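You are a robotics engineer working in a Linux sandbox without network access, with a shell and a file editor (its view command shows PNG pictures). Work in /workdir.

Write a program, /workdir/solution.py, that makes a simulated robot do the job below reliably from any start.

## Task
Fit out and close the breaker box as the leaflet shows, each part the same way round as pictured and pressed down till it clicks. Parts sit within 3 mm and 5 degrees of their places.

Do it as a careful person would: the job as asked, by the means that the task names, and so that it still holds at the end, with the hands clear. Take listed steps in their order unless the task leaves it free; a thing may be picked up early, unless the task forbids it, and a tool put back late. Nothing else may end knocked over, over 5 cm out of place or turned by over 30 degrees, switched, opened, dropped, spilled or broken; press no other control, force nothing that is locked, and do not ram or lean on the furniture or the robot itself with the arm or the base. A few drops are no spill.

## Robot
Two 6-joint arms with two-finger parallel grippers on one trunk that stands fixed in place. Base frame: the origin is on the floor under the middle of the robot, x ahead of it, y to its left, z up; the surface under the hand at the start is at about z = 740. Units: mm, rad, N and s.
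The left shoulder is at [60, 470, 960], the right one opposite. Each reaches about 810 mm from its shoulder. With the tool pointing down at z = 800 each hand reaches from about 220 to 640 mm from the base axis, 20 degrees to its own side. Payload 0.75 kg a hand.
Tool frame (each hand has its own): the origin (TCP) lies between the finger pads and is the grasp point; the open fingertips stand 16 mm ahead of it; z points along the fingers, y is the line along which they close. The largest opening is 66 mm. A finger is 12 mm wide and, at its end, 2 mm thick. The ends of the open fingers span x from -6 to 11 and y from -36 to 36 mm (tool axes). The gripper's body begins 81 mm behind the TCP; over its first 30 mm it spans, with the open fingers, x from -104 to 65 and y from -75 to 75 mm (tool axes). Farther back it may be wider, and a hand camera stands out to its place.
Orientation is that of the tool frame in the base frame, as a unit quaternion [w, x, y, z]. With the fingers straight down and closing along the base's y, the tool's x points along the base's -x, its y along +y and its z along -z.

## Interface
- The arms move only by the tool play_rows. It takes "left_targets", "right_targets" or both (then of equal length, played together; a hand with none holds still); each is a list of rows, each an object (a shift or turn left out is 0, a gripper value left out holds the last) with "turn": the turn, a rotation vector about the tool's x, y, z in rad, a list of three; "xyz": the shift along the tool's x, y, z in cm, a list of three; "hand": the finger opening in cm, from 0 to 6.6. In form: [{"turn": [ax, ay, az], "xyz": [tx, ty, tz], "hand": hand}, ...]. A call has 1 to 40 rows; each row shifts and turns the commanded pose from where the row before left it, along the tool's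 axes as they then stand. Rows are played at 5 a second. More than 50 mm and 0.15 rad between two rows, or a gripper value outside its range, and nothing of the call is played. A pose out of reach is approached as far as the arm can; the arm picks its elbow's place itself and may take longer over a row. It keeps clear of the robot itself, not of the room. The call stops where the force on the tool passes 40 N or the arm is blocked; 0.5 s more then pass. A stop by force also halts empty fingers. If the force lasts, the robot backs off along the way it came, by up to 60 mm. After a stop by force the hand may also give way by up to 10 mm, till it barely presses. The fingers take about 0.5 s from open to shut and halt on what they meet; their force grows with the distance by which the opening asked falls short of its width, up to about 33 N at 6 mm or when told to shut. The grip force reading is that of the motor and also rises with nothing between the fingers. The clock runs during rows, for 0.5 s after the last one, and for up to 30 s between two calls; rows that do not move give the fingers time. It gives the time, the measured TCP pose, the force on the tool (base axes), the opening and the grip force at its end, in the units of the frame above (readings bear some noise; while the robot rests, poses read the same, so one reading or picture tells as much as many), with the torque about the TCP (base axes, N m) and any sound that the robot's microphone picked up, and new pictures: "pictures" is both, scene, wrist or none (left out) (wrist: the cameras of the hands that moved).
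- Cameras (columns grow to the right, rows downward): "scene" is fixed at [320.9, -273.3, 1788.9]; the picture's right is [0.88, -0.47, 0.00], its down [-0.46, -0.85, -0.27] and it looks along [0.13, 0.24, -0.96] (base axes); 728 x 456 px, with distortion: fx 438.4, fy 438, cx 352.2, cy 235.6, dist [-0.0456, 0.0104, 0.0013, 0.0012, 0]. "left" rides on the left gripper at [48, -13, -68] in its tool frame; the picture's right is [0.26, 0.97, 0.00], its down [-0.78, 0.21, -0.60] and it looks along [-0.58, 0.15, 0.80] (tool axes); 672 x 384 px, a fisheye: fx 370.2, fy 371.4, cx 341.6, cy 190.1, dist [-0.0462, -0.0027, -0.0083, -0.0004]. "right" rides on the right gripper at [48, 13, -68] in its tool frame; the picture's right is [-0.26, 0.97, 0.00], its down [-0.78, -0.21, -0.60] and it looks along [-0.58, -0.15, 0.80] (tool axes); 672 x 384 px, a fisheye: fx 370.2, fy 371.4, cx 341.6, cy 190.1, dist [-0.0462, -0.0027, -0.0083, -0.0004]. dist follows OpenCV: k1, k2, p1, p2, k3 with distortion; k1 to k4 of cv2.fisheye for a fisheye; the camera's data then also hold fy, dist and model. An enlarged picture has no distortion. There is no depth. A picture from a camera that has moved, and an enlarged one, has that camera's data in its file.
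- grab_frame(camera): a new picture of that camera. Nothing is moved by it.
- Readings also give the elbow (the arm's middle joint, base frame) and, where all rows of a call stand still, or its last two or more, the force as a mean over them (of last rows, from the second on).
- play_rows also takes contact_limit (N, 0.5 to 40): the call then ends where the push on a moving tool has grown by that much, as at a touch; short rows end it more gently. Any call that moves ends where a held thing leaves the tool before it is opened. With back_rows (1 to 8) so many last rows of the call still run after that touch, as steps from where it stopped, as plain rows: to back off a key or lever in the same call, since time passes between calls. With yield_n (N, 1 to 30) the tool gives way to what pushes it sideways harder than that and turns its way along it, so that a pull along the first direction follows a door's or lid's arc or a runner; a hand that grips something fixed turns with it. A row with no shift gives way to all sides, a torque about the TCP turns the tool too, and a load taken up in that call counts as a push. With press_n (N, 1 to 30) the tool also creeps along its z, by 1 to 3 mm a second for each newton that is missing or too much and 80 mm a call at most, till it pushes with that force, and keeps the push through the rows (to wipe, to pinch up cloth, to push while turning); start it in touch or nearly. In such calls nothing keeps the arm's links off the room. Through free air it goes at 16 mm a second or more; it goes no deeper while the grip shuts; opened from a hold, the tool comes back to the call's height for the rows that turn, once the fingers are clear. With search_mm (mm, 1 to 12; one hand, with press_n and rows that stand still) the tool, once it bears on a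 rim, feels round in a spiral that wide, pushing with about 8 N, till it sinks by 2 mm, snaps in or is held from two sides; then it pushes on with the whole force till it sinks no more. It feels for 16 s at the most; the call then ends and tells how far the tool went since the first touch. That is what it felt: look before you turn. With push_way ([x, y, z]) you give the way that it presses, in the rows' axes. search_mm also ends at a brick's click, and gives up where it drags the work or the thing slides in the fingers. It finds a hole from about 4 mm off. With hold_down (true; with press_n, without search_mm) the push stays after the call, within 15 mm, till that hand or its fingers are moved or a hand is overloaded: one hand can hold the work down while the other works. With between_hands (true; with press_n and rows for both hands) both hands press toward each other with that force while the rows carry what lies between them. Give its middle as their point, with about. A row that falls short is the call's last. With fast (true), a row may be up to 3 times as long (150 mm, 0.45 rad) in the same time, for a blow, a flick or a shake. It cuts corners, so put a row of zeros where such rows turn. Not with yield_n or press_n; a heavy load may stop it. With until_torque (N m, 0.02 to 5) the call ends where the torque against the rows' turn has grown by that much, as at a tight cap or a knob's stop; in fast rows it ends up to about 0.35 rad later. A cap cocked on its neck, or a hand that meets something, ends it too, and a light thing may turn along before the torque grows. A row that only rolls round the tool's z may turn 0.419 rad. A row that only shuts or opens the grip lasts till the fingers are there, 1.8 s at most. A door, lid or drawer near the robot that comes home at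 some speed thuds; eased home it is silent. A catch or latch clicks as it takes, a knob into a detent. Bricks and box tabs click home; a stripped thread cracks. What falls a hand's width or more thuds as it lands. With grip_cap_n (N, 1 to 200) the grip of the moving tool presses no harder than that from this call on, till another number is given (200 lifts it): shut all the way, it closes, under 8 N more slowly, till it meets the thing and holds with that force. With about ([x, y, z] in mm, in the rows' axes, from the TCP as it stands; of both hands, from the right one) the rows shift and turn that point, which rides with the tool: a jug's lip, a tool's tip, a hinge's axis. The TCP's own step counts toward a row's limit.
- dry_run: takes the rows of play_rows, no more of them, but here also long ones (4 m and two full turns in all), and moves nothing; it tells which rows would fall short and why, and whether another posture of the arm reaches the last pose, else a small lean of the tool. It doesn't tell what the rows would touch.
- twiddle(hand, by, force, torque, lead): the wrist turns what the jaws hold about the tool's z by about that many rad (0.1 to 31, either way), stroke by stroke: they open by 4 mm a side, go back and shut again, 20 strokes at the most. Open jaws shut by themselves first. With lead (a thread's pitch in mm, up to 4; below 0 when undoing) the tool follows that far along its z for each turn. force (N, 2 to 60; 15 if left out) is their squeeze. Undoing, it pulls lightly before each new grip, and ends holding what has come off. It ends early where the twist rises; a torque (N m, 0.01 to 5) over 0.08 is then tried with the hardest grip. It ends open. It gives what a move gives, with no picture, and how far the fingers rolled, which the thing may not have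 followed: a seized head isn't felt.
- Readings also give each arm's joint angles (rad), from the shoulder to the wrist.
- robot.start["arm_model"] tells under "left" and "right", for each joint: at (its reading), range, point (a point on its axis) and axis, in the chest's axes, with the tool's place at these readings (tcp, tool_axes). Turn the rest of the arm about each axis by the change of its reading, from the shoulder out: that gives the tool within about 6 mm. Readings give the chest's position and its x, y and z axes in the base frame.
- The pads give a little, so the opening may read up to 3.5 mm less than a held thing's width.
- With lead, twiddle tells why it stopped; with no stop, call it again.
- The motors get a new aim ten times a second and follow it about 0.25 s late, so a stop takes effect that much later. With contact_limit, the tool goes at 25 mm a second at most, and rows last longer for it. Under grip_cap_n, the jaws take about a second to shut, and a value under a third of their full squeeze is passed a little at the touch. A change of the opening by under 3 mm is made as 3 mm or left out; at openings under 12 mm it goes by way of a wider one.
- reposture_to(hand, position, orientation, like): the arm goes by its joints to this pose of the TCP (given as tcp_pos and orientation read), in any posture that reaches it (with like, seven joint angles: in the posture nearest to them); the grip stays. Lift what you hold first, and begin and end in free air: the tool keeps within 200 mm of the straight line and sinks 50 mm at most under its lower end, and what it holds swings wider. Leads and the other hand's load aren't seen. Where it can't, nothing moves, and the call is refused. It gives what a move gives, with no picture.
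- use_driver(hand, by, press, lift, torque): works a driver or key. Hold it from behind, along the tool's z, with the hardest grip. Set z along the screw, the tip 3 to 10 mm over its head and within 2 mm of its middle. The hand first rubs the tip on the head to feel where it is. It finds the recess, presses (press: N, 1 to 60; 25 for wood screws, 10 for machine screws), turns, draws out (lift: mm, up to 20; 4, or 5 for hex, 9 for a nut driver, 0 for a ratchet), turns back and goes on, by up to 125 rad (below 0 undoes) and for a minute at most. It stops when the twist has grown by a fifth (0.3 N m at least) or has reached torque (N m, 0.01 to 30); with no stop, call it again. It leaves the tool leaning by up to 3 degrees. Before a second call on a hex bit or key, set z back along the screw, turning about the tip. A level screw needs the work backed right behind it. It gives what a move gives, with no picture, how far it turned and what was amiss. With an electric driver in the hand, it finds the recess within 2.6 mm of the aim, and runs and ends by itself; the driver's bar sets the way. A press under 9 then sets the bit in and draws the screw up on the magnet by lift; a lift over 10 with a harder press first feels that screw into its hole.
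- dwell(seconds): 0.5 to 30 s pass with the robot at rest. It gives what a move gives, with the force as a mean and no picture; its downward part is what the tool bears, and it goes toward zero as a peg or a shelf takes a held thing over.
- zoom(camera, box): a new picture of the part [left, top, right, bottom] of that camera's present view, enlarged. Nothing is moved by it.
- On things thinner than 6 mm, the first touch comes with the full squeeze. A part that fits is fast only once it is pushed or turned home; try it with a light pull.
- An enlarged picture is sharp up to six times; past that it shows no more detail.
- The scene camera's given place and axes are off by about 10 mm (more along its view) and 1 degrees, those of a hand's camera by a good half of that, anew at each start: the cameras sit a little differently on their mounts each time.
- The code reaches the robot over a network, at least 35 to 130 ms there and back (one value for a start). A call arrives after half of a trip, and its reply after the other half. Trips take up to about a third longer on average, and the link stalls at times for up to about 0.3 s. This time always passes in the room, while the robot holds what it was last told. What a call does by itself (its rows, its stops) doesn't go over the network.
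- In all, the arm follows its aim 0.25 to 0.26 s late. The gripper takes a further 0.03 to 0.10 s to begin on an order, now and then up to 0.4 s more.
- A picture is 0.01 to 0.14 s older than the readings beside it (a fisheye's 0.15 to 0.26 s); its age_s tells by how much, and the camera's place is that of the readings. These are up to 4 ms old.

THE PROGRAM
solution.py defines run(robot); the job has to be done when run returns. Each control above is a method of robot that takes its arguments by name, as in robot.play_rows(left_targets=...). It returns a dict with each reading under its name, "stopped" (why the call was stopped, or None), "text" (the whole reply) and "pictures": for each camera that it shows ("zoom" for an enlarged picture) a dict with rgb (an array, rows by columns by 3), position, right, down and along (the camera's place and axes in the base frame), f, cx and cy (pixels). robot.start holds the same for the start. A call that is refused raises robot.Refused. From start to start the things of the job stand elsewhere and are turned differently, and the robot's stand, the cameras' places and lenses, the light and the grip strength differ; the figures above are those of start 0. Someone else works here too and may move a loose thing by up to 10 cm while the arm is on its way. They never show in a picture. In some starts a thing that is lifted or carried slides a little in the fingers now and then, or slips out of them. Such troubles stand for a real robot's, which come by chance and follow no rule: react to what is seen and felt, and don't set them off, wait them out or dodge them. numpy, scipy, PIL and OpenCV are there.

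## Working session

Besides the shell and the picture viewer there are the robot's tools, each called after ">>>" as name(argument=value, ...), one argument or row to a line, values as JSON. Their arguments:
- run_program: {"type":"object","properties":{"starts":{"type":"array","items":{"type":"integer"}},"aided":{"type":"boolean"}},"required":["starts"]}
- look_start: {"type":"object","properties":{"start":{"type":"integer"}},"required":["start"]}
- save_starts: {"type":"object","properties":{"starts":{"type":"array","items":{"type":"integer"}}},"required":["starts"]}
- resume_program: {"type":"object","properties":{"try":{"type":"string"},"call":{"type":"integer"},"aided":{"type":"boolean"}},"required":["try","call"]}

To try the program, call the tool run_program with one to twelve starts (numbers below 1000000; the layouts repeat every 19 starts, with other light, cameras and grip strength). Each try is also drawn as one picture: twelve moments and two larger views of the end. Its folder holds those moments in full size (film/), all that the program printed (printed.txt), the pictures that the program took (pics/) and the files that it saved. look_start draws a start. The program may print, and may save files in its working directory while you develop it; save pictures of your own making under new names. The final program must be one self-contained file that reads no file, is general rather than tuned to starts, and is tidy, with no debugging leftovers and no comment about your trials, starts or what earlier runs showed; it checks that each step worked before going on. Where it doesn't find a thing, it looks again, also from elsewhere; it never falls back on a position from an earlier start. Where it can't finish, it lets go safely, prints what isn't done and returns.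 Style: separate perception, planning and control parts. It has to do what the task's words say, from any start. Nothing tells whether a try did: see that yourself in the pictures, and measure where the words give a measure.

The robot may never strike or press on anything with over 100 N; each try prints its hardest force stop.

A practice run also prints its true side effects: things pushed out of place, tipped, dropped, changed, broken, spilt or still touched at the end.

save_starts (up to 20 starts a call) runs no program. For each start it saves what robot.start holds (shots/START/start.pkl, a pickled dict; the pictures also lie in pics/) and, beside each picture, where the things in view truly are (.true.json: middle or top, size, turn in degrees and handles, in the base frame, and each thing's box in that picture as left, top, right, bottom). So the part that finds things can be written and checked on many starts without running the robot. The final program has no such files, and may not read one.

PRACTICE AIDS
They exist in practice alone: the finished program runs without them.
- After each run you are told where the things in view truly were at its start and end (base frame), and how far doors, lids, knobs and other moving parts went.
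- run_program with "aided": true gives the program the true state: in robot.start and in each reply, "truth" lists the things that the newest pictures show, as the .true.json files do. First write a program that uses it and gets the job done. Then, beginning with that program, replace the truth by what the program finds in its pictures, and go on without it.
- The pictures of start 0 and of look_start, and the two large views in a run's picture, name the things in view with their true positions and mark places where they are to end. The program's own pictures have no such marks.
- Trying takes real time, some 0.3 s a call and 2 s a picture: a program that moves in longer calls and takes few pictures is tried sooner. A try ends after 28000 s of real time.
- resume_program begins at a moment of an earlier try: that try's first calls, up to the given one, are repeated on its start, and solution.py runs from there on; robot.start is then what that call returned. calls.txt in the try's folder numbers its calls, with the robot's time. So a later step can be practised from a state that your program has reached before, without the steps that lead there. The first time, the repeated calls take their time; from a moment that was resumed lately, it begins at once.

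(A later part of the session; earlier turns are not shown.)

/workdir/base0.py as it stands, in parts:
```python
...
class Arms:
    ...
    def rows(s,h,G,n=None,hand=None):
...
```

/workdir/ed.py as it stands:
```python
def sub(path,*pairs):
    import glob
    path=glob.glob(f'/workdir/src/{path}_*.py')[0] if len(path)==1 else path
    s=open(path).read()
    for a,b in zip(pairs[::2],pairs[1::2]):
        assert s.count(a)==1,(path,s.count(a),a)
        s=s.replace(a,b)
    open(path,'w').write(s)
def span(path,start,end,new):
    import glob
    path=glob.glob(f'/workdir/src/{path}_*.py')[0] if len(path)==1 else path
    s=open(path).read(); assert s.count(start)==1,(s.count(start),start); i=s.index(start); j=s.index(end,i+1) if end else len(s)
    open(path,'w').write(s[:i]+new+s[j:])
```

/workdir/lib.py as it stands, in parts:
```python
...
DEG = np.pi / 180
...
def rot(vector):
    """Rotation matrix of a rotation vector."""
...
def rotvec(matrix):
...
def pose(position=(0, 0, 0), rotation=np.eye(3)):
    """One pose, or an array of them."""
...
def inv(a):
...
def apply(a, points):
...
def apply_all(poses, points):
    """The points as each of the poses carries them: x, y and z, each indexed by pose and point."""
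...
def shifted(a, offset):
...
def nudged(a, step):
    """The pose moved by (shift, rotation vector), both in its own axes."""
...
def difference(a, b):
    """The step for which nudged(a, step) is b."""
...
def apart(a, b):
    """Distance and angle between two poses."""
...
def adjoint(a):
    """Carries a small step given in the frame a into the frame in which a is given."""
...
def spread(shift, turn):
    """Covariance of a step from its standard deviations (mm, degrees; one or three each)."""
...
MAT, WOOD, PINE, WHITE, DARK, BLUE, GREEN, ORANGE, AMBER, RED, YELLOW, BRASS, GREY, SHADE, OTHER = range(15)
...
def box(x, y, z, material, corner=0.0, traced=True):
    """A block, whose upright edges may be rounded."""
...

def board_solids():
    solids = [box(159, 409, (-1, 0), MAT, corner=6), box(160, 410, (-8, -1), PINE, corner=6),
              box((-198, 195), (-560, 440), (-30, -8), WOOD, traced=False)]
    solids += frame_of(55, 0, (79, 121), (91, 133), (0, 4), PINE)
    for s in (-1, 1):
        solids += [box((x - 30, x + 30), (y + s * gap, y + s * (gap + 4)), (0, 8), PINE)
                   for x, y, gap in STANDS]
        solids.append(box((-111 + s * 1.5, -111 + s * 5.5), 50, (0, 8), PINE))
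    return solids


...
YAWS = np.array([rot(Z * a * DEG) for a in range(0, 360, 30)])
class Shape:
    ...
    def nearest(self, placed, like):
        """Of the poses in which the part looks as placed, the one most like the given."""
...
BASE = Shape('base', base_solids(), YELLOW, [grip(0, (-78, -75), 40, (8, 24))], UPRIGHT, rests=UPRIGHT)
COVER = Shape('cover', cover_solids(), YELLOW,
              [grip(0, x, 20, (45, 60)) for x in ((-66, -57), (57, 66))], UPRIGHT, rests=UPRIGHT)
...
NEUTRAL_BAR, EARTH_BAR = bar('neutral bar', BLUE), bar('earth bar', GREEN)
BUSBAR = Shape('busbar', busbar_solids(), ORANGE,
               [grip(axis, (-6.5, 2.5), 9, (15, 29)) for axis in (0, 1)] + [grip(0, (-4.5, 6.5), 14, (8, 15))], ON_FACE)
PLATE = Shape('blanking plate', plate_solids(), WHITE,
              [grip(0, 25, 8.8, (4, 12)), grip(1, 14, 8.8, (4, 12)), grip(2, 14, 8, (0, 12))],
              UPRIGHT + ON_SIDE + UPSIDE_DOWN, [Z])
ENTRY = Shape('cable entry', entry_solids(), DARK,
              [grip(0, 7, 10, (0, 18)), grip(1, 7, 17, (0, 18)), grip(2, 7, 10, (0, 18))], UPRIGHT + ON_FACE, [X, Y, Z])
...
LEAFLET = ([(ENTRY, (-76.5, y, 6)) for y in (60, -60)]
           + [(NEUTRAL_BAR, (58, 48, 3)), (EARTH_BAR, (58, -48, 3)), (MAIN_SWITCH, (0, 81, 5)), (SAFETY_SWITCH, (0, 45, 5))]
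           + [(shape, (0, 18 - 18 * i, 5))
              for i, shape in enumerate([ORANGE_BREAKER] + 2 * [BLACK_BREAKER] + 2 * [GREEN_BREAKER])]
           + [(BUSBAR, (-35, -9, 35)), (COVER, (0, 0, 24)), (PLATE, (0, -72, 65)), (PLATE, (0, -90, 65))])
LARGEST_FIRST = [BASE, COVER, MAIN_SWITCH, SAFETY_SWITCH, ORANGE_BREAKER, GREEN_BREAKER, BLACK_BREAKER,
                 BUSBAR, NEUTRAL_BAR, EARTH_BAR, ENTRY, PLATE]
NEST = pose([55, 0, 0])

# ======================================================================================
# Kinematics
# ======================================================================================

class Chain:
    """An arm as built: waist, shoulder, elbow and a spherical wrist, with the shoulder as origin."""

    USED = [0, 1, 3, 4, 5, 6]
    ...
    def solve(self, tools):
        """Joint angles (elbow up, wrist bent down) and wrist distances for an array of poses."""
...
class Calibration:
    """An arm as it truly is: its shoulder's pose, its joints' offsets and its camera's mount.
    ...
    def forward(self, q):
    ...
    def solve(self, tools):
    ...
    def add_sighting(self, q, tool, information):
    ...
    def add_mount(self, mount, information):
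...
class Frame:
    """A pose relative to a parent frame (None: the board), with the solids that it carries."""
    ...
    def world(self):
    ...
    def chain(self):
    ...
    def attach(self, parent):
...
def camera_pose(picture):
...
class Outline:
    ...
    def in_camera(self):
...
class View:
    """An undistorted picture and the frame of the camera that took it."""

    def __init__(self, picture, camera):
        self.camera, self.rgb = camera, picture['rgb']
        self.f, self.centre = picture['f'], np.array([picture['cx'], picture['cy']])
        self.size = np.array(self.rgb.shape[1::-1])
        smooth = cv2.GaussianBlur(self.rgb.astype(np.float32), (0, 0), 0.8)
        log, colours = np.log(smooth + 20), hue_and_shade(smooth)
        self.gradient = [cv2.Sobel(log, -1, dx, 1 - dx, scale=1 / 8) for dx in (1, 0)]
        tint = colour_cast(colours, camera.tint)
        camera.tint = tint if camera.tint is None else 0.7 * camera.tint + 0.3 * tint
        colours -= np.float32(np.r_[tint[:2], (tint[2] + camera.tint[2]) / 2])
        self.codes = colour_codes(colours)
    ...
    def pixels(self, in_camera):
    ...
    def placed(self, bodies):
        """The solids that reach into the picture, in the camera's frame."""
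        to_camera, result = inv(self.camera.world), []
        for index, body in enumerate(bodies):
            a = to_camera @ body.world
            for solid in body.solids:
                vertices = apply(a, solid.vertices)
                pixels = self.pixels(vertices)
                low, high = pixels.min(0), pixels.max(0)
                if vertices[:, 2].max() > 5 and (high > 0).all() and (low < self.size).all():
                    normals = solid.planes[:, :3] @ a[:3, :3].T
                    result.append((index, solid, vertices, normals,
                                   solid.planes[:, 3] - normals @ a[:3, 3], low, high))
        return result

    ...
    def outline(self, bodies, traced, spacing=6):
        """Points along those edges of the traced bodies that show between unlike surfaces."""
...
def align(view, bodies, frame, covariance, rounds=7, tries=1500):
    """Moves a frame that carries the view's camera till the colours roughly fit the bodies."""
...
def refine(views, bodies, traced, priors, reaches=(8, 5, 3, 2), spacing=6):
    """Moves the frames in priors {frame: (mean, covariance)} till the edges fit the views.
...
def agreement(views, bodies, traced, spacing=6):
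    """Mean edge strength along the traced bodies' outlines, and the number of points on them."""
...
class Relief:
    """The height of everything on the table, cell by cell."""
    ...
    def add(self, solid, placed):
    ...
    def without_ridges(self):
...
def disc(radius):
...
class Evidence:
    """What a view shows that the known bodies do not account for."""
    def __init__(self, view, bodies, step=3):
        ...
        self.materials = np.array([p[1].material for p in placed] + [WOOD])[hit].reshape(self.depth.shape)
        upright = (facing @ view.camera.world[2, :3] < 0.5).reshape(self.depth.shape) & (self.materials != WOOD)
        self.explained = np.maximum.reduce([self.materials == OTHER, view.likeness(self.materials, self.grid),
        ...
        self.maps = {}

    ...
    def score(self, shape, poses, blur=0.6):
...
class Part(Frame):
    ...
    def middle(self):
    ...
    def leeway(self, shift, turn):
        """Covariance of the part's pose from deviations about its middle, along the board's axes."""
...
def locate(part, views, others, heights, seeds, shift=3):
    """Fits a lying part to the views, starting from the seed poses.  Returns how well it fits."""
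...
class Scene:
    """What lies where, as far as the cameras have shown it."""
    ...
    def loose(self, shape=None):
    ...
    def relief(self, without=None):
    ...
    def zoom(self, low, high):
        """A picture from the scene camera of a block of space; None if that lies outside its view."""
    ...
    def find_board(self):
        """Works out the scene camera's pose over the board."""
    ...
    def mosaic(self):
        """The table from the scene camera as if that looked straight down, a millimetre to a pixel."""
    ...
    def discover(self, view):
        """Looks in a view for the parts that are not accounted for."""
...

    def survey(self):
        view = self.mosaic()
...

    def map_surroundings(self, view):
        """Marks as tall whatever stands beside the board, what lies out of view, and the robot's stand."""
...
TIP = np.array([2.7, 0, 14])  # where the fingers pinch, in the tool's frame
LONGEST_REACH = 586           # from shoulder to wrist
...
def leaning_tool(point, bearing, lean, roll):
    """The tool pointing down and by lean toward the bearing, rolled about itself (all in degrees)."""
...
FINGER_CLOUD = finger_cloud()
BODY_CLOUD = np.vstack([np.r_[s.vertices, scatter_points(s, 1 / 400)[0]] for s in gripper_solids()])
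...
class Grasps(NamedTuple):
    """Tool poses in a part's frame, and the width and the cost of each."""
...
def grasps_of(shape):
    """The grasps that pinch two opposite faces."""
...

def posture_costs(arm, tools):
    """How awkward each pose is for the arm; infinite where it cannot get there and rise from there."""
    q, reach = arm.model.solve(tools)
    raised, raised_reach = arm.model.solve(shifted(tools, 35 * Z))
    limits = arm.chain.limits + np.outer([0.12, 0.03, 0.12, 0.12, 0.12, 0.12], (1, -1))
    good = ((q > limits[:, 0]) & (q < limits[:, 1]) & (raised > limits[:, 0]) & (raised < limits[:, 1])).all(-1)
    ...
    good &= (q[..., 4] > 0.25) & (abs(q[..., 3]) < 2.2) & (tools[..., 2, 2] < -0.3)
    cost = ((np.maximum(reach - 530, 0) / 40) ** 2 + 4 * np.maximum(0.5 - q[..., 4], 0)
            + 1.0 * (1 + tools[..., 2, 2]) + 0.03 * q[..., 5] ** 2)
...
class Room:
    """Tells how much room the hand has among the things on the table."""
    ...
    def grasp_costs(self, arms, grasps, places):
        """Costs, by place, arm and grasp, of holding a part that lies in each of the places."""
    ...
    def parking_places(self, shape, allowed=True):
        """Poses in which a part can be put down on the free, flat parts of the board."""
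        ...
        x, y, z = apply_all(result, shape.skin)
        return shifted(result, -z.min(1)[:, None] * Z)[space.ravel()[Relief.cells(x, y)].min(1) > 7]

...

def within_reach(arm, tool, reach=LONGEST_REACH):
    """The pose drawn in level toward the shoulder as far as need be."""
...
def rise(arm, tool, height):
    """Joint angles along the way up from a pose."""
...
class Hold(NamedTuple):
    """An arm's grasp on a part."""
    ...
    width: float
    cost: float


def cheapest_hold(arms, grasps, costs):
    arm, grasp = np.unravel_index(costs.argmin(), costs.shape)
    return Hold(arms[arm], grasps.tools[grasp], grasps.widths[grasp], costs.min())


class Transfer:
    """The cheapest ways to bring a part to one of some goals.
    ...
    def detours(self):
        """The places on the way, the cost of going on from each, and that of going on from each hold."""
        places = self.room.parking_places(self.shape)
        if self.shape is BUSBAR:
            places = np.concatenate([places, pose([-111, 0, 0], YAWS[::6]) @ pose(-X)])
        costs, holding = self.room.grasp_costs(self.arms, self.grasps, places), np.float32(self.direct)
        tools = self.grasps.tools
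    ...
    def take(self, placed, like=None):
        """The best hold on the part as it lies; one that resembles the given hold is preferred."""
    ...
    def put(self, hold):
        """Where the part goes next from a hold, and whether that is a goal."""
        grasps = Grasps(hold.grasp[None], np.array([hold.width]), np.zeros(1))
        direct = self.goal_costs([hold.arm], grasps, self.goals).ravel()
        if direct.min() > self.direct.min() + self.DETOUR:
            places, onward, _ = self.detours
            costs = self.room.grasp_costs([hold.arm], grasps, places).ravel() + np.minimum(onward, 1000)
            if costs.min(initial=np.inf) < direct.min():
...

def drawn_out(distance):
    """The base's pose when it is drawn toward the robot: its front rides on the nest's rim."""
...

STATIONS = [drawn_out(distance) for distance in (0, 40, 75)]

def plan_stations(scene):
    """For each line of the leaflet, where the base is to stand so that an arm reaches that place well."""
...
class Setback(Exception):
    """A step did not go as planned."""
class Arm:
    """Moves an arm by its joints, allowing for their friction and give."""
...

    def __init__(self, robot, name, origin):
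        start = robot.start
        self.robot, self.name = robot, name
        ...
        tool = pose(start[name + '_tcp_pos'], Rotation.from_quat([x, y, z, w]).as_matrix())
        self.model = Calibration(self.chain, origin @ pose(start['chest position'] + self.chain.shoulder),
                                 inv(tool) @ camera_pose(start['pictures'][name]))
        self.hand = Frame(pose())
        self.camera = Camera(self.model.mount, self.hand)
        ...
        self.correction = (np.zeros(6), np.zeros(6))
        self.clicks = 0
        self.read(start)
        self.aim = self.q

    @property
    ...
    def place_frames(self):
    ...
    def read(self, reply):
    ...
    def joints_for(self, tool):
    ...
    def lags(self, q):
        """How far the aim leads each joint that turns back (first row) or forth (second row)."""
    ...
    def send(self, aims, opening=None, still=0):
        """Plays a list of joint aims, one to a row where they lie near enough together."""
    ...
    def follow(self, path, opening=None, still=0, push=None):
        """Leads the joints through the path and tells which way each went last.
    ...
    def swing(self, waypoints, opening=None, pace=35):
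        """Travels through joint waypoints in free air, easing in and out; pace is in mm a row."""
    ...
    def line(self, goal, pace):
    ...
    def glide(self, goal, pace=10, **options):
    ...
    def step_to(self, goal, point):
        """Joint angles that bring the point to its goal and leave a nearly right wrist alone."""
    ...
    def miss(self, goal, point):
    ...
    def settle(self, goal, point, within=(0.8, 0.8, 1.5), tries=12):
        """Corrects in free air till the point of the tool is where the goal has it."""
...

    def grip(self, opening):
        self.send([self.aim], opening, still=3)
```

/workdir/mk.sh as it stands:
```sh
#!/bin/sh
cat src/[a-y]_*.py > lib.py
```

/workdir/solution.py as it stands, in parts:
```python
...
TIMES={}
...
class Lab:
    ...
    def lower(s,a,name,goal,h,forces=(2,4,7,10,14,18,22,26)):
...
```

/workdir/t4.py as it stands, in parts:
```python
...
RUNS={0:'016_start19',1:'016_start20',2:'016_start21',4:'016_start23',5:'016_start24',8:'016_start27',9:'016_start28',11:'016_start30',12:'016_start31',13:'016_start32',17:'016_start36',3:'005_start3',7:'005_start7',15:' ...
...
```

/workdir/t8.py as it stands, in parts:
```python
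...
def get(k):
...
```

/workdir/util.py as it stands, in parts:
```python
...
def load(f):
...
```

View /workdir/tmp/m.png

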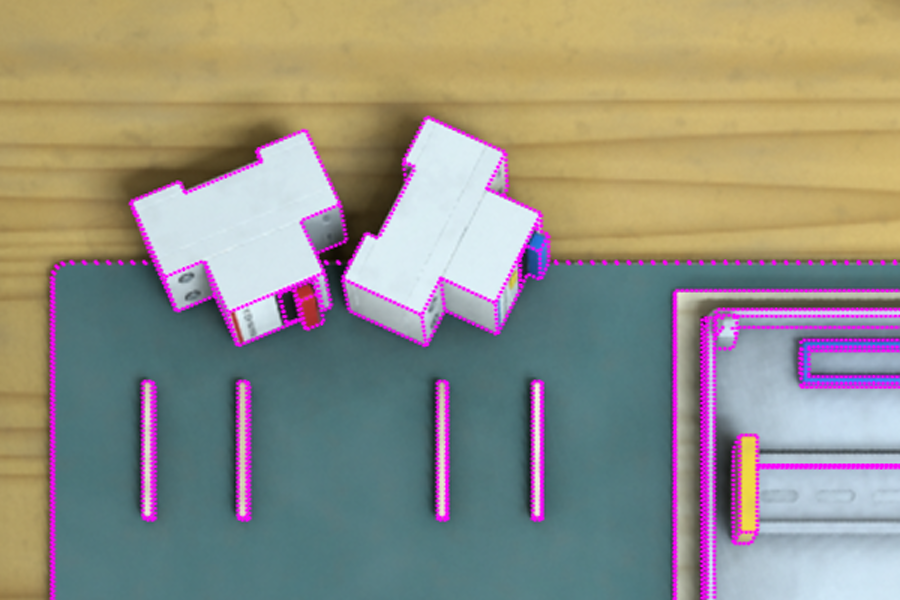

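```bash
cd /workdir
python3 - <<'E'
from ed import *
sub('d','''    """An undistorted picture and the frame of the camera that took it."""

    def __init__(self, picture, camera):
        self.camera, self.rgb = camera, picture['rgb']
''','''    """An undistorted picture, the frame of the camera that took it, and bodies that are not in it."""

    def __init__(self, picture, camera, unseen=()):
        self.camera, self.rgb, self.unseen = camera, picture['rgb'], unseen
''',"            for solid in body.solids:\n                vertices","            for solid in () if body in self.unseen else body.solids:\n                vertices")
sub('e',"""        upright = (facing @""","""        self.owners = np.array([p[0] for p in placed] + [-1])[hit].reshape(self.depth.shape)
        upright = (facing @""")
sub('h','''    def __init__(self, robot, name, origin):
''','''    def __init__(self, robot, name):
''','''        self.model = Calibration(self.chain, origin @ pose(start['chest position'] + self.chain.shoulder),
                                 inv(tool) @ camera_pose(start['pictures'][name]))
''','''        self.shoulder = pose(start['chest position'] + self.chain.shoulder)
        self.model = Calibration(self.chain, self.shoulder, inv(tool) @ camera_pose(start['pictures'][name]))
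''','''        self.clicks = 0
        self.read(start)
        self.aim = self.q
''','''        self.clicks, self.load = 0, None
        self.read(start)
        self.aim = self.home = self.q

    def stand_aside(self):
        """Takes the arm out of the scene camera's way, to the place where it rests from then on."""
        if self.side * self.robot.start['pictures']['scene']['position'][1] < 700:
            tool = leaning_tool([200, 700 * self.side, 1000], 50 * self.side, 0, 0)
        else:
            tool = leaning_tool([100, 220 * self.side, 1000], -80 * self.side, 0, 0)
        self.aim = self.home = self.chain.solve(inv(self.shoulder) @ tool)[0]
        orientation = np.roll(Rotation.from_matrix(tool[:3, :3]).as_quat(), 1)
        self.read(self.robot.reposture_to(hand=self.name, position=tool[:3, 3].tolist(), orientation=orientation.tolist(),
                                          like=np.insert(self.home, 2, 0).tolist()))

    def anchor(self, robot_pose):
        self.model = Calibration(self.chain, robot_pose @ self.shoulder, self.model.mount)
        self.place_frames()
''','''    def grip(self, opening):
''','''    def lower(self, goal, point, beyond):
        """Goes down to a pose and a little beyond, in short steps, till something holds the tool up."""
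        start = self.miss(goal, point)[2]
        for height in np.linspace(start, -beyond, int(max(start + beyond, 0) / 3) + 2)[1:]:
            self.follow([self.step_to(shifted(goal, height * Z), point)])
            trace('  lower', height, self.miss(goal, point), self.force)
            if self.miss(goal, point)[2] > height + 4.5:
                break

    def press(self, goal, point, forces):
        """Presses down with each force in turn till it clicks.  Returns whether it did."""
        clicks = self.clicks
        for force in forces:
            if self.clicks > clicks or np.linalg.norm(self.force) > 35:
                break
            target = shifted(goal, (self.miss(goal, point)[2] - 1) * Z)
            self.follow([self.step_to(target, point)], push=(-force * Z, point), still=1)
            trace('  press', force, self.miss(goal, point), self.force, self.opening)
        return self.clicks > clicks

    def haul(self, goals):
        """Drags what the fingers hold through some poses, pushing as hard as that takes."""
        push = np.zeros(3)
        for goal in goals:
            for _ in range(6):
                self.follow(self.line(goal, 5), push=(push, TIP))
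                trace('  haul', push, self.miss(goal, TIP), self.force, self.opening)
                if np.linalg.norm(self.miss(goal, TIP)) < 2:
                    break
                push = np.clip(push - np.clip(0.6 * self.miss(goal, TIP), -4, 4), -15, 15)

    def relax(self):
        self.follow([self.q])

    def grip(self, opening):
''')
# --- planning additions
sub('g',"""        places = self.room.parking_places(self.shape)
        if self.shape is BUSBAR:
            places = np.concatenate([places, pose([-111, 0, 0], YAWS[::6]) @ pose(-X)])
""","""        places = self.room.parking_places(self.shape)
""")
span('g',"        return shifted(result, -z.min(1)","def within_reach",'''        result = shifted(result, -z.min(1)[:, None] * Z)[space.ravel()[Relief.cells(x, y)].min(1) > 7]
        rails = (abs(places - BUSBAR_RAILS[:2]) < (9, 56)).all(-1)
        if shape is BUSBAR and ((self.relief.heights < 9) & allowed)[rails].all():
            result = np.concatenate([result, pose(BUSBAR_RAILS, YAWS[::6]) @ pose(-X)])
        return result

    def headroom(self, tool, opening, load):
        """How far above a pose the hand and its load are well clear of everything."""
        x, y, z = apply(tool, hand_cloud(opening, load)).T
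        return max((self.layers[2][Relief.cells(x, y)] - z).max(), 0) + 12

    def route(self, arm, goal, opening, lowest):
        """Joint waypoints from where the arm is to the goal: straight up, across, straight down."""
        points, best = hand_cloud(opening, arm.load), (-np.inf, None)
        for height in range(lowest, 240, 20):
            up, down = (rise(arm, tool, height - apply(tool, points)[:, 2].min()) for tool in (arm.tool, goal))
            across = np.linspace(up[-1], down[-1], 40)
            x, y, z = apply_all(np.array([arm.model.forward(q) for q in across]), points)
            best = max(best, ((z - self.layers[4][Relief.cells(x, y)]).min(), (up, down[::-1])), key=lambda r: r[0])
            if best[0] > 18:
                break
        if best[0] < 0:
            raise Setback('there is no free way for the arm')
        return best[1]


def hand_cloud(opening, load):
    fingers = FINGER_CLOUD + np.sign(FINGER_CLOUD) * Y * opening / 2
    return np.vstack([fingers, BODY_CLOUD] + ([apply(load.local, load.shape.skin)] if load else []))


''')
sub('b',"\n\n\ndef board_solids","\nBUSBAR_RAILS = np.array([-111, 0, 0])\n\n\ndef board_solids","box((-111 + s * 1.5, -111 + s * 5.5), 50","box(BUSBAR_RAILS[0] + s * np.array([1.5, 5.5]), 50")
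span('g',"def drawn_out(distance):","STATIONS =",'''def tipped(base, rise):
    """The base's pose with its front raised."""
    return base @ pose(78 * X, rot(Y * rise / 156)) @ pose(-78 * X)


def drawn_out(distance):
    """The base's pose when it is drawn toward the robot: it rides on the nest's rim."""
    return tipped(shifted(NEST, -distance * X), 4 * 156 / (157 - distance) if distance else 0)


''')
open('src/g_plan.py','a').write('''

def plan_base_hold(scene, handle, station):
    """A hold on the base, or on the cover on it, that serves both here and at the station."""
    grasps, costs = grasps_of(handle.shape), 0
    for base in (scene.base.local, station):
        carry = base @ inv(scene.base.local)
        fitted = [Part(p.shape, carry @ p.world) for p in scene.parts if scene.base in p.chain() and p is not handle]
        room = Room(Relief(fitted, scene.relief(scene.base).heights))
        costs = costs + room.grasp_costs(scene.arms, grasps, carry @ handle.world[None])[0]
    return cheapest_hold(scene.arms, grasps, costs + 0.05 * abs(grasps.tools[:, 1] @ np.r_[TIP, 1]))


def plan_touch(scene, point):
    """An arm and a pose in which its shut fingers end just over a point."""
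    tools = np.array([leaning_tool(point + 7 * Z, bearing, lean, roll) for bearing in range(-90, 91, 15)
                      for lean in range(0, 51, 10) for roll in (-90, 0, 90)])
    grasps = Grasps(tools, np.full(len(tools), -6), 4 * (1 + tools[:, 2, 2]))
    return cheapest_hold(scene.arms, grasps, Room(scene.relief()).grasp_costs(scene.arms, grasps, pose()[None])[0])


def swept_by_base(station, points, margin):
    """Which of the points (x, y) the base covers at a station."""
    return (abs(points - station[:2, 3]) < BASE.high[:2] + margin).all(-1)
''')
span('f',"    def survey(self):","    def map_surroundings",'''    def strays(self, view):
        """The lying parts that a view does not show where they were."""
        bodies = self.bodies()
        evidence, result = Evidence(view, bodies, 2), []
        for part in self.loose():
            cells = cv2.erode(np.uint8(evidence.owners == bodies.index(part)), disc(0.8)) > 0
            cells &= cv2.dilate(np.uint8(evidence.materials == OTHER), disc(6)) == 0
            wrong = (evidence.explained[cells] < 0.15).sum() / (cells.sum() + 6)
            trace('    stray?', part.shape.name, cells.sum(), wrong) if wrong > 0.2 else 0
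            if wrong > (0.25 if part.shape is COVER else 0.45):
                result.append(part)
        return result

    def overview(self):
        return View(self.zoom((-200, -440, 0), (220, 420, 0)), self.camera)

    def confirm(self, part):
        """Fits a lying part to a new close-up.  Returns whether it is there."""
        part.close_up = self.zoom(part.middle - part.shape.radius, part.middle + part.shape.radius * (X + Y))
        return part.close_up is not None and self.relocate(part, [View(part.close_up, self.camera)])

    def relocate(self, part, views):
        before, others = part.local, self.bodies(part)
        fit = locate(part, views, others, self.relief(part).without_ridges(), np.array([before] * 5), 4)
        if fit < 0.22 or agreement(views[:1], others + [part], [part], 4)[0] < 0.22:
            part.local = before
        return part.local is not before

    def survey(self, doubtful=()):
        """Finds the parts that are missing or have moved; the doubtful ones get a close look."""
        view = self.mosaic()
        for part in [p for p in self.loose() if p in doubtful] + [p for p in self.strays(view) if p not in doubtful]:
            if not self.confirm(part):
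                self.parts.remove(part)
        self.discover(view)
        self.map_surroundings(view)
        trace('survey', view, *self.loose())
        return view  # DEV

''')
open('src/f_scene.py','a').write('''

def glance(scene, arm, base_doubt=1):
    """A view from the hand's camera, by which the arm's model and the base's pose are corrected."""
    picture = scene.robot.zoom(camera=arm.name, box=[75, 0, 615, 200])['pictures']['zoom']
    view, model, base = View(picture, arm.camera, arm.links), arm.model, scene.base
    if len(model.mounts) < 3:
        information = refine([view], arm.fingers, arm.fingers, {arm.camera: (model.mount, 2 * model.covariance[12:, 12:])},
                             (5, 3, 2, 2) if model.mounts else (50, 30, 20, 12, 8, 5, 3, 2))
        model.add_mount(arm.camera.local, information)
        arm.place_frames()
    bodies, doubt = scene.bodies(), model.doubt(arm.q)
    traced = [scene.board, base] + [p for p in scene.parts if p.parent is base and p.shape.material == WHITE]
    priors = {arm.hand: (arm.tool, 2 * doubt),
              base: (base.local, base_doubt ** 2 * base.leeway((0.8, 0.8, 0.15), (0.1, 0.15, 0.4)))}
    if np.trace(doubt[:3, :3]) + 150 ** 2 * np.trace(doubt[3:, 3:]) > 5 ** 2:
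        align(view, bodies, arm.hand, doubt)
    information = refine([view], bodies, traced, priors, (12 * base_doubt, 12, 8, 5, 3, 2))
    fit, count = agreement([view], bodies, traced)
    trace('glance', arm.name, fit, count, (arm.tool - priors[arm.hand][0])[:3, 3], 'base', base.local[:3, 3], rotvec(base.local) / DEG)
    if fit > 0.3 and count > 40:
        shared = information[:6, 6:] @ np.linalg.solve(information[6:, 6:] + np.linalg.inv(priors[base][1]), information[6:, :6])
        model.add_sighting(arm.q, arm.tool, information[:6, :6] - shared)
        arm.correction = (arm.q, difference(model.forward(arm.q), arm.camera.world @ inv(model.mount)))
    else:
        base.local = priors[base][0]
    arm.place_frames()
    return view


def refit_held(scene, part, view):
    """Finds how a part sits between the fingers, where it can slide and swing.  Returns how well it fits."""
    others, shape, results = scene.bodies(part), part.shape, []
    evidence, rng, seeds = Evidence(view, others, 5), np.random.default_rng(0), part.local[None]
    for size in (1, 0.5, 0.25, 0.12):
        steps = rng.normal(size=(600 // len(seeds), len(seeds), 3)) * (7, 25 * DEG, 7) * size
        swings = Rotation.from_rotvec((steps * Y).reshape(-1, 3)).as_matrix().reshape(*steps.shape, 3)
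        poses = (pose(TIP + steps * (X + Z), swings) @ pose(-TIP) @ seeds).reshape(-1, 4, 4)
        seeds = poses[np.argsort(-evidence.score(shape, part.parent.world @ poses, 1.5))[:10]]
    for start, bonus in ((part.local, 0.05), (seeds[0], 0)):
        carry, part.local = adjoint(inv(start) @ pose(TIP)), start
        refine([view], others + [part], [part], {part: (start, carry @ spread((1.5, 0.4, 1.5), (1, 3, 1)) @ carry.T)},
               (16, 12, 8, 5, 3, 2))
        results.append((agreement([view], others + [part], [part])[0] + bonus, part.local))
    trace('  held', results[0][0], results[1][0], apart(results[0][1], results[1][1]))
    fit, part.local = max(results, key=lambda r: r[0])
    return fit
''')
E
cat > src/i_skills.py <<'E'


# ======================================================================================
# Control: handling things
# ======================================================================================

class Hands:
    """The skills of the two arms, of which one works at a time while the other rests."""

    def __init__(self, scene):
        self.scene, self.arms = scene, scene.arms

    def look(self, arm, base_doubt=1):
        arm.send([arm.aim])
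        view = glance(self.scene, arm, base_doubt)
        if arm.load:
            if arm.opening < 3:
                raise Setback(f'the {arm.load.shape.name} slipped out')
            refit_held(self.scene, arm.load, view)
            trace('  carrying', arm.load, view)
        return view

    def travel(self, arm, goal, opening=None, lowest=30):
        up, down = Room(self.scene.relief()).route(arm, goal, arm.opening if opening is None else opening, lowest)
        if opening is not None and len(up) > 1:
            arm.swing(up[1:])
        arm.swing((up[1:] if opening is None else []) + down[:1] + down, opening)
        trace('travel', arm.name, arm.miss(goal, TIP), 'reach', arm.model.solve(goal)[1])

    def rest(self, working=None):
        for arm in self.arms:
            if arm is not working and abs(arm.q - arm.home).max() > 0.1:
                self.travel(arm, arm.model.forward(arm.home), lowest=150)

    def hover(self, arm, tool, opening=None, least=0):
        """Brings the hand to a safe height over a pose, and returns that height."""
        self.rest(arm)
        height = max(least, Room(self.scene.relief()).headroom(tool, arm.opening if opening is None else opening, arm.load))
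        goal = within_reach(arm, shifted(tool, height * Z), LONGEST_REACH + 4)
        shift, turn = apart(arm.tool, goal)
        if shift < 20 and turn < 12 * DEG:
            arm.glide(goal, opening=opening)
        else:
            self.travel(arm, goal, opening, 150 if abs(arm.q - arm.home).max() < 0.1 else 30)
        return height

    def calibrate(self, arm):
        """Shows the board to the hand's camera from several sides."""
        sights = [((-20, 60, 190), -30, 0, 0), ((0, 20, 130), -45, 25, 60), ((0, 60, 120), -45, 20, -70),
                  ((-40, 250, 150), 0, 0, 0), ((-40, 120, 170), -20, 15, 30), ((0, 150, 150), -30, 25, -30)]
        self.rest(arm)
        for point, bearing, lean, roll in 2 * sights:
            tool = leaning_tool(np.multiply(point, (1, arm.side, 1)), bearing * arm.side, lean, roll * arm.side)
            arm.swing([arm.joints_for(within_reach(arm, tool, 570))])
            view = self.look(arm)
            trace('  calibration', view)
            if len(arm.model.sightings) >= 4:
                return
        raise Setback(f"the {arm.name} hand's camera does not find the board")

    def close_on(self, arm, tool, width):
        """Goes down to a grasp from above it and shuts the fingers."""
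        arm.settle(shifted(tool, arm.miss(tool, TIP)[2] * Z), TIP, (1.5, 1.5, 5), 5)
        arm.glide(shifted(tool, 7 * Z), 5)
        arm.lower(tool, TIP, 0)
        arm.settle(tool, TIP, (1.3, 1.3, 1.5), 5)
        trace('at grasp', arm.miss(tool, TIP), arm.force)
        if np.linalg.norm(arm.miss(tool, TIP)) > 4.5:
            raise Setback('the fingers were held up')
        opening, reached = arm.opening, arm.tool
        arm.grip(0)
        trace('gripped', width, arm.opening, arm.miss(tool, TIP))
        if not -3.5 < arm.opening - width < 2:
            arm.grip(opening)
            raise Setback('the fingers did not take hold as planned')
        return reached

    def approach(self, part, transfer):
        """Goes to a lying part and looks at it from there.  Returns the hold to take it with."""
        scene, hold = self.scene, transfer.take(part.world)
        for _ in range(4):
            if np.isinf(hold.cost):
                break
            arm, tool = hold.arm, part.world @ hold.grasp
            self.hover(arm, tool, transfer.room.opening(tool, hold.width), 30)
            view = self.look(arm)
            hands = [frame for a in self.arms for frame in a.fingers + a.links]
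            if not (part.close_up and scene.relocate(part, [view, View(part.close_up, scene.camera, hands)])
                    or scene.relocate(part, [view])):
                trace('  absent', part, view)
                raise Setback(f'the {part.shape.name} is not where it was')
            part.local = part.shape.nearest(part.local, tool @ inv(hold.grasp))
            hold = transfer.take(part.world, hold)
            trace('  lying', part, view, hold.arm.name, hold.width, hold.cost)
            shift, turn = apart(tool, part.world @ hold.grasp)
            if hold.arm is arm and shift < 15 and turn < 25 * DEG and np.isfinite(hold.cost):
                return hold
        raise Setback(f'there is no hold on the {part.shape.name}')

    def pick(self, part, transfer):
        """Lifts a part.  Returns the hold as it has turned out."""
        arm, grasp, width, cost = self.approach(part, transfer)
        tool = part.world @ grasp
        opening = transfer.room.opening(tool, width)
        if abs(opening - arm.opening) > 3 or apart(arm.tool, tool)[1] > 4 * DEG:
            self.hover(arm, tool, opening)
        reached = self.close_on(arm, tool, width)
        slack = difference(tool @ pose(TIP), reached @ pose(TIP)) * (1, 0, 1, 0, 1, 0)
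        part.parent, part.local = arm.hand, pose(TIP) @ inv(nudged(grasp @ pose(TIP), slack))
        arm.load, part.close_up = part, None
        arm.glide(shifted(arm.tool, 30 * Z), 6)
        before = part.local  # DEV
        self.look(arm)
        trace('  shift in hand', difference(inv(before) @ pose(TIP), inv(part.local) @ pose(TIP)) / np.r_[1, 1, 1, DEG, DEG, DEG])
        return Hold(arm, inv(part.local), width, cost)

    def let_go(self, arm, part):
        """Opens the fingers round a part and lifts them clear."""
        arm.relax()
        arm.grip(Room(self.scene.relief(part)).opening(arm.tool, arm.opening + 1))
        if part.parent is arm.hand:
            part.attach(None)
        arm.load = None
        self.withdraw(arm)

    def withdraw(self, arm):
        height = Room(self.scene.relief()).headroom(arm.tool, arm.opening, arm.load)
        arm.glide(within_reach(arm, shifted(arm.tool, height * Z), LONGEST_REACH + 4), 8)

    def line_up(self, arm, place, offset, within):
        """Holds the load at an offset from a place (a frame), as seen by the hand's camera."""
        for _ in range(3):
            goal = shifted(place.world, offset) @ inv(arm.load.local)
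            arm.settle(goal, arm.load.local[:3, 3], np.maximum(within, (2, 2, 3)), 4)
            self.look(arm)
            before, goal = goal, shifted(place.world, offset) @ inv(arm.load.local)
            if apart(before, goal)[0] < 3:
                break
        if not np.isfinite(posture_costs(arm, place.world @ inv(arm.load.local), 0.3)):
            raise Setback(f'the {arm.load.shape.name} has turned in the fingers')
        arm.settle(goal, arm.load.local[:3, 3], within, 8)
        trace('lined up', arm.miss(goal, arm.load.local[:3, 3]))

    def set_down(self, arm, place):
        part = arm.load
        height = self.hover(arm, place @ inv(part.local))
        self.line_up(arm, Frame(place), height * Z, (0.6, 0.6, 3) if part.shape is BUSBAR else (2, 2, 4))
        arm.lower(place @ inv(part.local), apply(part.local, part.shape.middle), 1.5)
        self.let_go(arm, part)
        part.local = shifted(place, (part.middle - apply(place, part.shape.middle)) * (1, 1, 0))

    def insert(self, arm, seat):
        """Puts the load into its seat (a frame in the base) and presses it.  Returns whether it clicked."""
        part, clicks = arm.load, arm.clicks
        lead = np.array(LEAD_INS.get(part.shape, MODULE_LEAD_IN))
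        aside = lead * (1, 1, 0)
        height = self.hover(arm, shifted(seat.world, aside) @ inv(part.local))
        if height > lead[2] + 20:
            self.line_up(arm, seat, aside + height * Z, (1.5, 1.5, 5))
        arm.glide(shifted(seat.world, lead + 3 * Z) @ inv(part.local), 8)
        for trial in (0 * X, 0 * X, X, -X, -Y, Y):
            self.line_up(arm, seat, lead[2] * Z + 0.2 * aside + 1.5 * trial, (0.8, 0.8, 2))
            goal, point = shifted(seat.world, 1.5 * trial) @ inv(part.local), part.local[:3, 3]
            arm.lower(goal, point, 2)
            if arm.clicks > clicks or arm.press(goal, point, [6]) or arm.miss(goal, point)[2] < 2.5:
                break
            arm.relax()
            arm.glide(shifted(goal, (lead[2] + 3) * Z), 5)
        else:
            raise Setback(f'the {part.shape.name} does not go into its seat')
        if arm.clicks == clicks:
            arm.press(goal, point, range(11, 36, 4))
        self.let_go(arm, part)
        return arm.clicks > clicks

    def press_home(self, part):
        """Presses on a seated part with the fingertips.  Returns whether it clicked."""
        point = apply(part.world, PRESS_POINTS.get(part.shape, MODULE_PRESS_POINT))
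        arm, tool, _, cost = plan_touch(self.scene, point)
        if np.isinf(cost):
            return False
        height = self.hover(arm, tool, 0)
        self.look(arm)
        arm.settle(shifted(tool, height * Z), TIP, (1, 1, 4), 6)
        clicks = arm.clicks
        arm.lower(tool, TIP, 7)
        if arm.clicks == clicks:
            arm.press(tool, TIP, range(7, 36, 4))
        arm.relax()
        self.withdraw(arm)
        return arm.clicks > clicks

    def drag_base(self, station):
        """Takes the base by its front, raises that over the nest's rim and slides it to a station."""
        scene, base = self.scene, self.scene.base
        handle = next((p for p in scene.parts if p.shape is COVER and p.parent is base), base)
        arm, grasp, width, cost = plan_base_hold(scene, handle, station)
        if np.isinf(cost):
            raise Setback('there is no hold on the base')
        self.hover(arm, handle.world @ grasp, width + 14, 40)
        self.look(arm)
        self.close_on(arm, handle.world @ grasp, width)
        grasp = inv(base.local) @ handle.world @ grasp
        grasp = shifted(grasp, arm.miss(base.local @ grasp, TIP) * (0, 1, 1))
        goal = shifted(station, 1.5 * X)
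        try:
            arm.haul(np.array([tipped(base.local, 7), tipped(goal, 7), goal]) @ grasp)
        finally:
            base.local = shifted(station, arm.miss(station @ grasp, TIP) * X)
        arm.relax()
        arm.grip(width + 12)
        arm.glide(within_reach(arm, shifted(arm.tool, 60 * Z)), 8)
        view = self.look(arm, 3)
        trace('  dragged', base, view)
E
cat > src/j_job.py <<'E'


# ======================================================================================
# The job
# ======================================================================================

class Job:
    """Works through the leaflet, and picks up the thread again after a setback."""

    ATTEMPTS = 6

    def __init__(self, robot):
        self.robot, self.scene = robot, Scene(robot)
        self.hands = Hands(self.scene)
        self.open_lines, self.handled = list(LEAFLET), set()

    def prepare(self):
        scene, arms = self.scene, [Arm(self.robot, name) for name in ('left', 'right')]
        for arm in arms:
            arm.stand_aside()
        if not any(scene.find_board() > 0.3 for _ in range(3)):
            raise Setback('the board is not to be seen')
        for arm in arms:
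            arm.anchor(scene.robot_pose)
        scene.arms += arms
        scene.survey()
        for arm in arms:
            self.hands.calibrate(arm)
        self.stations = plan_stations(scene)

    def carry(self, part, transfer):
        """Takes a part, by way of other places if need be, till a hand holds it fit for a goal."""
        self.handled.add(part)
        for _ in range(6):
            hold = self.hands.pick(part, transfer)
            place, final = transfer.put(hold)
            trace('put', final, place[:3, 3], place[2, :3])
            if final:
                return hold.arm, place
            self.hands.set_down(hold.arm, place)
        raise Setback(f'the {part.shape.name} cannot be turned the right way')

    def move_base(self, station):
        scene = self.scene
        for _ in range(3):
            shift, turn = apart(scene.base.local, station)
            if shift < 2.5 and turn < 0.9 * DEG if station is STATIONS[0] else shift < 7:
                return
            for part in scene.loose():
                if swept_by_base(station, apply(part.world, part.shape.skin)[:, :2], 4).any():
                    room = Room(scene.relief(part))
                    places = room.parking_places(part.shape, ~swept_by_base(station, Relief.places(), 3))
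                    self.hands.set_down(*self.carry(part, Transfer(room, scene.arms, part.shape, places, False)))
            self.hands.drag_base(station)
        raise Setback('the base does not go where it should')

    def fit(self, shape, place):
        scene, goals = self.scene, self.scene.base.local @ pose(place) @ shape.twins
        if not scene.loose(shape):
            raise Setback(f'no {shape.name} is to be seen')
        transfers = {p: Transfer(Room(scene.relief(p)), scene.arms, shape, goals, True) for p in scene.loose(shape)}
        part = min(transfers, key=lambda p: transfers[p].take(p.world).cost)
        arm, goal = self.carry(part, transfers[part])
        seat = Frame(shape.nearest(pose(place), goal), scene.base)
        if not (self.hands.insert(arm, seat) or self.hands.press_home(part)):
            raise Setback(f'the {shape.name} does not click')
        part.parent, part.local = scene.base, seat.local

    def do_line(self, line):
        if self.scene.strays(self.scene.overview()):
            self.take_stock()
        self.move_base(self.stations[LEAFLET.index(line)])
        self.fit(*line)

    def free_hands(self):
        """Puts down what a hand still holds, opens it and takes it clear."""
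        for arm in self.scene.arms:
            part = arm.load
            if part and arm.opening < 3:
                self.scene.parts.remove(part)
                part = arm.load = None
            if abs(arm.q - arm.home).max() < 0.1:
                continue
            arm.relax()
            if not part:
                arm.grip(max(arm.opening + 4, 14))
            self.hands.withdraw(arm)
            if part:
                self.hands.look(arm)
                room, hold = Room(self.scene.relief()), Hold(arm, inv(part.local), arm.opening + 1, 0)
                self.hands.set_down(arm, room.nearest_place(part, hold))

    def take_stock(self):
        self.free_hands()
        self.hands.rest()
        self.scene.survey(self.handled)
        self.handled = set()

    def persist(self, step, *arguments):
        for attempt in range(self.ATTEMPTS):
            try:
                if attempt:
                    self.take_stock()
                return step(*arguments)
            except (Setback, self.robot.Refused) as setback:
                print('Setback:', setback)
                trace('SETBACK', setback)
        raise Setback('too many setbacks')

    def work(self):
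        while self.open_lines:
            trace('=====', self, self.open_lines[0][0].name)
            self.persist(self.do_line, self.open_lines[0])
            print(f'The {self.open_lines.pop(0)[0].name} has clicked home.')
        trace('=====', self, 'nest')
        self.persist(self.move_base, STATIONS[0])
        self.persist(self.hands.rest)


def run(robot):
    job = Job(robot)
    try:
        job.prepare()
        job.work()
        print('The breaker box is fitted out and closed.')
    except (Setback, robot.Refused) as setback:
        print(f'Giving up: {setback}.  Not done:', ', '.join(shape.name for shape, _ in job.open_lines))
E
python3 - <<'E'
from ed import *
sub('b',"NEST = pose([55, 0, 0])\n",'''NEST = pose([55, 0, 0])

# Where a part is lined up before it enters its seat, and where a fingertip may press on it.
LEAD_INS = {ENTRY: (0, 0, 22), NEUTRAL_BAR: (0, 0, 12), EARTH_BAR: (0, 0, 12), BUSBAR: (0, 0, 12),
            COVER: (0, 0, 15), PLATE: (0, -1, 8)}
PRESS_POINTS = {ENTRY: (0, 0, 18), NEUTRAL_BAR: (0, 0, 30), EARTH_BAR: (0, 0, 30), BUSBAR: (-2, 0, 29),
                COVER: (-36, 0, 45), PLATE: (0, 0, 12)}
MODULE_LEAD_IN, MODULE_PRESS_POINT = (0, -5, 10), (12, 0, 64)
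''')
sub('g','''def posture_costs(arm, tools):
    """How awkward each pose is for the arm; infinite where it cannot get there and rise from there."""
''','''def posture_costs(arm, tools, caution=1):
    """How awkward each pose is for the arm; infinite where it cannot get there and rise from there."""
''')
span('g',"    limits = arm.chain.limits + np.outer","    cost = ((np.maximum(reach",'''    low, high = arm.chain.limits.T + caution * np.outer((1, -1), [0.12, 0.03, 0.12, 0.12, 0.12, 0.15])
    good = ((q > low) & (q < high) & (raised > low) & (raised < high) & (abs(raised - q) < 0.55 - 0.2 * caution)).all(-1)
    good &= (reach > 230) & (np.maximum(reach, raised_reach) < LONGEST_REACH + 8 * (1 - caution))
    good &= (q[..., 4] > 0.12 + 0.13 * caution) & (abs(q[..., 3]) < 2.5 - 0.3 * caution)
''')
sub('g',"    def headroom(self",'''    def nearest_place(self, part, hold):
        """A place to put a held part down in."""
        places = (self.parking_places(part.shape) @ part.shape.twins[:, None]).reshape(-1, 4, 4)
        costs = self.grasp_costs([hold.arm], hold.grasps, places).ravel()
        if np.isinf(costs.min(initial=np.inf)):
            raise Setback(f'there is no place for the {part.shape.name}')
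        return places[np.argmin(costs + np.linalg.norm(places[:, :3, 3] - part.middle, axis=1) / 100)]

    def headroom(self''',"""    cost: float

""","""    cost: float

    @property
    def grasps(self):
        return Grasps(self.grasp[None], np.array([self.width]), np.zeros(1))

""","""        grasps = Grasps(hold.grasp[None], np.array([hold.width]), np.zeros(1))
        direct = self.goal_costs([hold.arm], grasps,""","""        direct = self.goal_costs([hold.arm], hold.grasps,""","self.room.grasp_costs([hold.arm], grasps, places)","self.room.grasp_costs([hold.arm], hold.grasps, places)")
sub('i',"        return Hold(arm, inv(part.local), width, cost)\n","""        shift, turn = apart(grasp @ pose(TIP), inv(part.local) @ pose(TIP))
        return Hold(arm, grasp if shift < 3 and turn < 5 * DEG else inv(part.local), width, cost)
""")
E
cat > dev.py <<'E'
# development harness: logs calls, keeps pictures
import pickle, time, os, sys, copyreg, traceback, resource
np.set_printoptions(precision=1,suppress=True,linewidth=200,legacy='1.25')
LOG=open('log.txt','w'); DEV={}; TIMES={}; T0=time.time()
def log(*a): print(*a,file=LOG,flush=True)
class Spy:
    KNOWN=('tcp_pos','orientation','contact_force','mean force','moment','gripper_width','grasp_force','joint angles','elbow','chest','joints allow')
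    def __init__(s,robot): s.r=robot; s.start=robot.start; s.Refused=robot.Refused; s.n=0; s.truth=robot.start.get('truth'); s.last=robot.start; s.b=s.truth and np.array([t for t in s.truth if 'board' in t['name']][0]['centre'])
    def __getstate__(s): return dict(n=s.n,truth=s.truth,b=s.b)
    def __setstate__(s,d): s.__dict__.update(d)
    def __getattr__(s,k):
        if k.startswith('_') or k=='r': raise AttributeError(k)
        def f(**kw):
            t=time.time(); r=getattr(s.r,k)(**kw); s.n+=1; TIMES[k]=TIMES.get(k,0)+np.array([1,time.time()-t])
            if r.get('truth'): s.truth=r['truth']
            if k not in('zoom','grab_frame'):
                s.last=r; odd=[l for l in r['text'].split('\n')[1:] if not any(w in l.split(':')[0] for w in s.KNOWN)]
                if odd or r['stopped']: log('   !!',s.n,odd,r['stopped'])
            if os.path.exists('STOP') or os.path.exists('/workdir/STOP'): raise SystemError('stopped by hand')
            return r
        return f
def overlay(view,bodies,traced=None,spacing=5,flip=True):
    im=view.rgb.copy(); o=view.outline(bodies,traced or bodies,spacing)
    if len(o):
        for p in view.pixels(o.in_camera()): cv2.circle(im,(int(round(p[0]*16)),int(round(p[1]*16))),10,(255,0,255),-1,cv2.LINE_AA,4)
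    return im[::-1,::-1] if flip else im
def shape_named(n): return [s for s in LARGEST_FIRST if s.name==n][0]
def picklable():
    import types; m=types.ModuleType(__name__); m.__dict__.update(globals()); sys.modules[__name__]=m; copyreg.pickle(Shape,lambda s:(shape_named,(s.name,)))
def fmt(a):
    R=DEV['robot']
    if isinstance(a,(float,np.floating)): return f'{a:.2f}'
    if isinstance(a,Part):
        s=f'<{a.shape.name[:7]} {a.middle.round(0)} t{np.arccos(np.clip(a.world[2,2],-1,1))/DEG:.0f}'; T=[t for t in R.truth or [] if a.shape.name.split()[0] in t['name']]
        if T:
            t=min(T,key=lambda t:np.linalg.norm(t['centre']-R.b-a.middle)); s+=f"/{t['tilt']:.0f} err {a.middle-t['centre']+R.b}"
            if t['tilt']<20: s+=' dy%.0f'%((np.arctan2(a.world[1,0],a.world[0,0])/DEG-t['yaw'])%180-90)
        return s+'>'
    if isinstance(a,View):
        sc=DEV['job'].scene; cv2.imwrite(f'v{R.n:04d}.jpg',overlay(a,sc.bodies())[...,::-1])
        pickle.dump(dict(cam=a.camera.world,tint=a.camera.tint,parts=[(p.shape.name,p.world,p.parent is not None) for p in sc.parts],arms=[(m.tool,m.opening,m.camera is a.camera) for m in sc.arms]),open(f's{R.n:04d}.pkl','wb')); return f'v{R.n}'
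    if isinstance(a,Job):
        pickle.dump(a,open(f'job{R.n}.pkl','wb')); return f"t={R.last['t']:.0f} real={time.time()-T0:.0f} cpu={time.process_time():.0f} mem={resource.getrusage(0).ru_maxrss//1024}"
    if isinstance(a,tuple): return ' '.join(map(fmt,a))
    return str(a)
def trace(*a):
    if not str(a[0]).startswith('lead'): log(DEV['robot'].n,*map(fmt,a))
RESUME=None
real_run=run; real_init=Job.__init__
def init(s,robot): DEV['job']=s; real_init(s,robot)
Job.__init__=init
def run(robot):
    picklable()
    try:
        if RESUME:
            job=DEV['job']=pickle.load(open('/workdir/runs/'+RESUME,'rb')); R=DEV['robot']=job.robot; R.r=robot; R.last=R.start=robot.start; R.Refused=robot.Refused
            job.stations=plan_stations(job.scene); job.work()
        else:
            R=DEV['robot']=Spy(robot); real_run(R)
    except Exception: log(traceback.format_exc()); print('CRASH')
    log('END',TIMES)
E
cat > mkdev.sh <<'E'
#!/bin/sh
./mk.sh; (echo "import os; os.environ['OPENBLAS_NUM_THREADS']='1'"; cat lib.py dev.py; echo "cv2.setNumThreads(1)"; [ -n "$1" ] && echo "RESUME='$1'") > solution.py; python3 -m pyflakes solution.py 2>/dev/null | head; python3 -c "import ast;ast.parse(open('solution.py').read())"
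E
chmod +x mkdev.sh; ./mkdev.sh; df -h . | tail -1; du -sh runs
```

```text
/dev/vda        252G  2.6G   79G   4% /
777M	runs
```

```bash
cd /workdir && cat > t10.py <<'E'
# logic test with a stub robot
from t8 import *
import traceback
st=load('runs/016_start19/survey.pkl')[0]['start']
class R:
    class Refused(Exception): pass
    start=st; n=0; t=0
    def play_rows(s,**kw):
        (k,rows),=kw.items(); a=s.arms[k.split('_')[0]]; s.n+=1; s.t+=0.6+0.2*len(rows); lo,hi=a.lags(a.q)-a.learnt_lag-a.trim; q=np.clip(a.q,a.aim-hi,a.aim-lo); o=a.opening
        if 'hand' in rows[0]: o=max(rows[0]['hand']*10,s.width-1)
        return {a.name+'_joint angles':np.insert(q,2,0),a.name+'_gripper_width':o,a.name+'_contact_force':[0,0,0],'stopped':None,'text':''}
co=Hands.close_on
def close_on(s,arm,tool,w):
    arm.robot.width=w; r=co(s,arm,tool,w); arm.robot.width=0; return r
Hands.close_on=close_on
def press(s,g,p,f): s.clicks+=1; s.robot.n+=4; return True
Arm.press=press; lib.glance=lambda *a:None; lib.refit_held=lambda *a:1; Scene.relocate=lambda *a:True; Scene.overview=lambda s:0; Scene.strays=lambda *a:[]; Scene.survey=lambda *a:0
for k in [int(a) for a in sys.argv[1:]] or RUNS:
    sc=get(k); r=R(); r.width=0; r.arms={a.name:a for a in sc.arms}; t=time.process_time(); out=[]
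    lib.print=lambda *a: out.append(a[-1]) if 'clicked' not in a[0] else 0
    for a in sc.arms:
        a.robot=r; a.load=None; a.shoulder=pose(st['chest position']+a.chain.shoulder); a.q=a.aim=a.home=a.chain.solve(inv(a.shoulder)@leaning_tool([200,700*a.side,1000],50*a.side,0,0))[0]; a.place_frames()
    j=Job(r); j.scene=sc; j.hands=Hands(sc); j.ATTEMPTS=3
    try: j.stations=plan_stations(sc); j.work()
    except Setback as e: out.append(e)
    print(k,'calls',r.n,'t %.0f cpu %.0f'%(r.t,time.process_time()-t),*out)
E
OPENBLAS_NUM_THREADS=1 python3 t10.py 4 0 1
```

```text
4 calls 573 t 817 cpu 24
0 calls 753 t 1060 cpu 22
1 calls 693 t 1124 cpu 22
```

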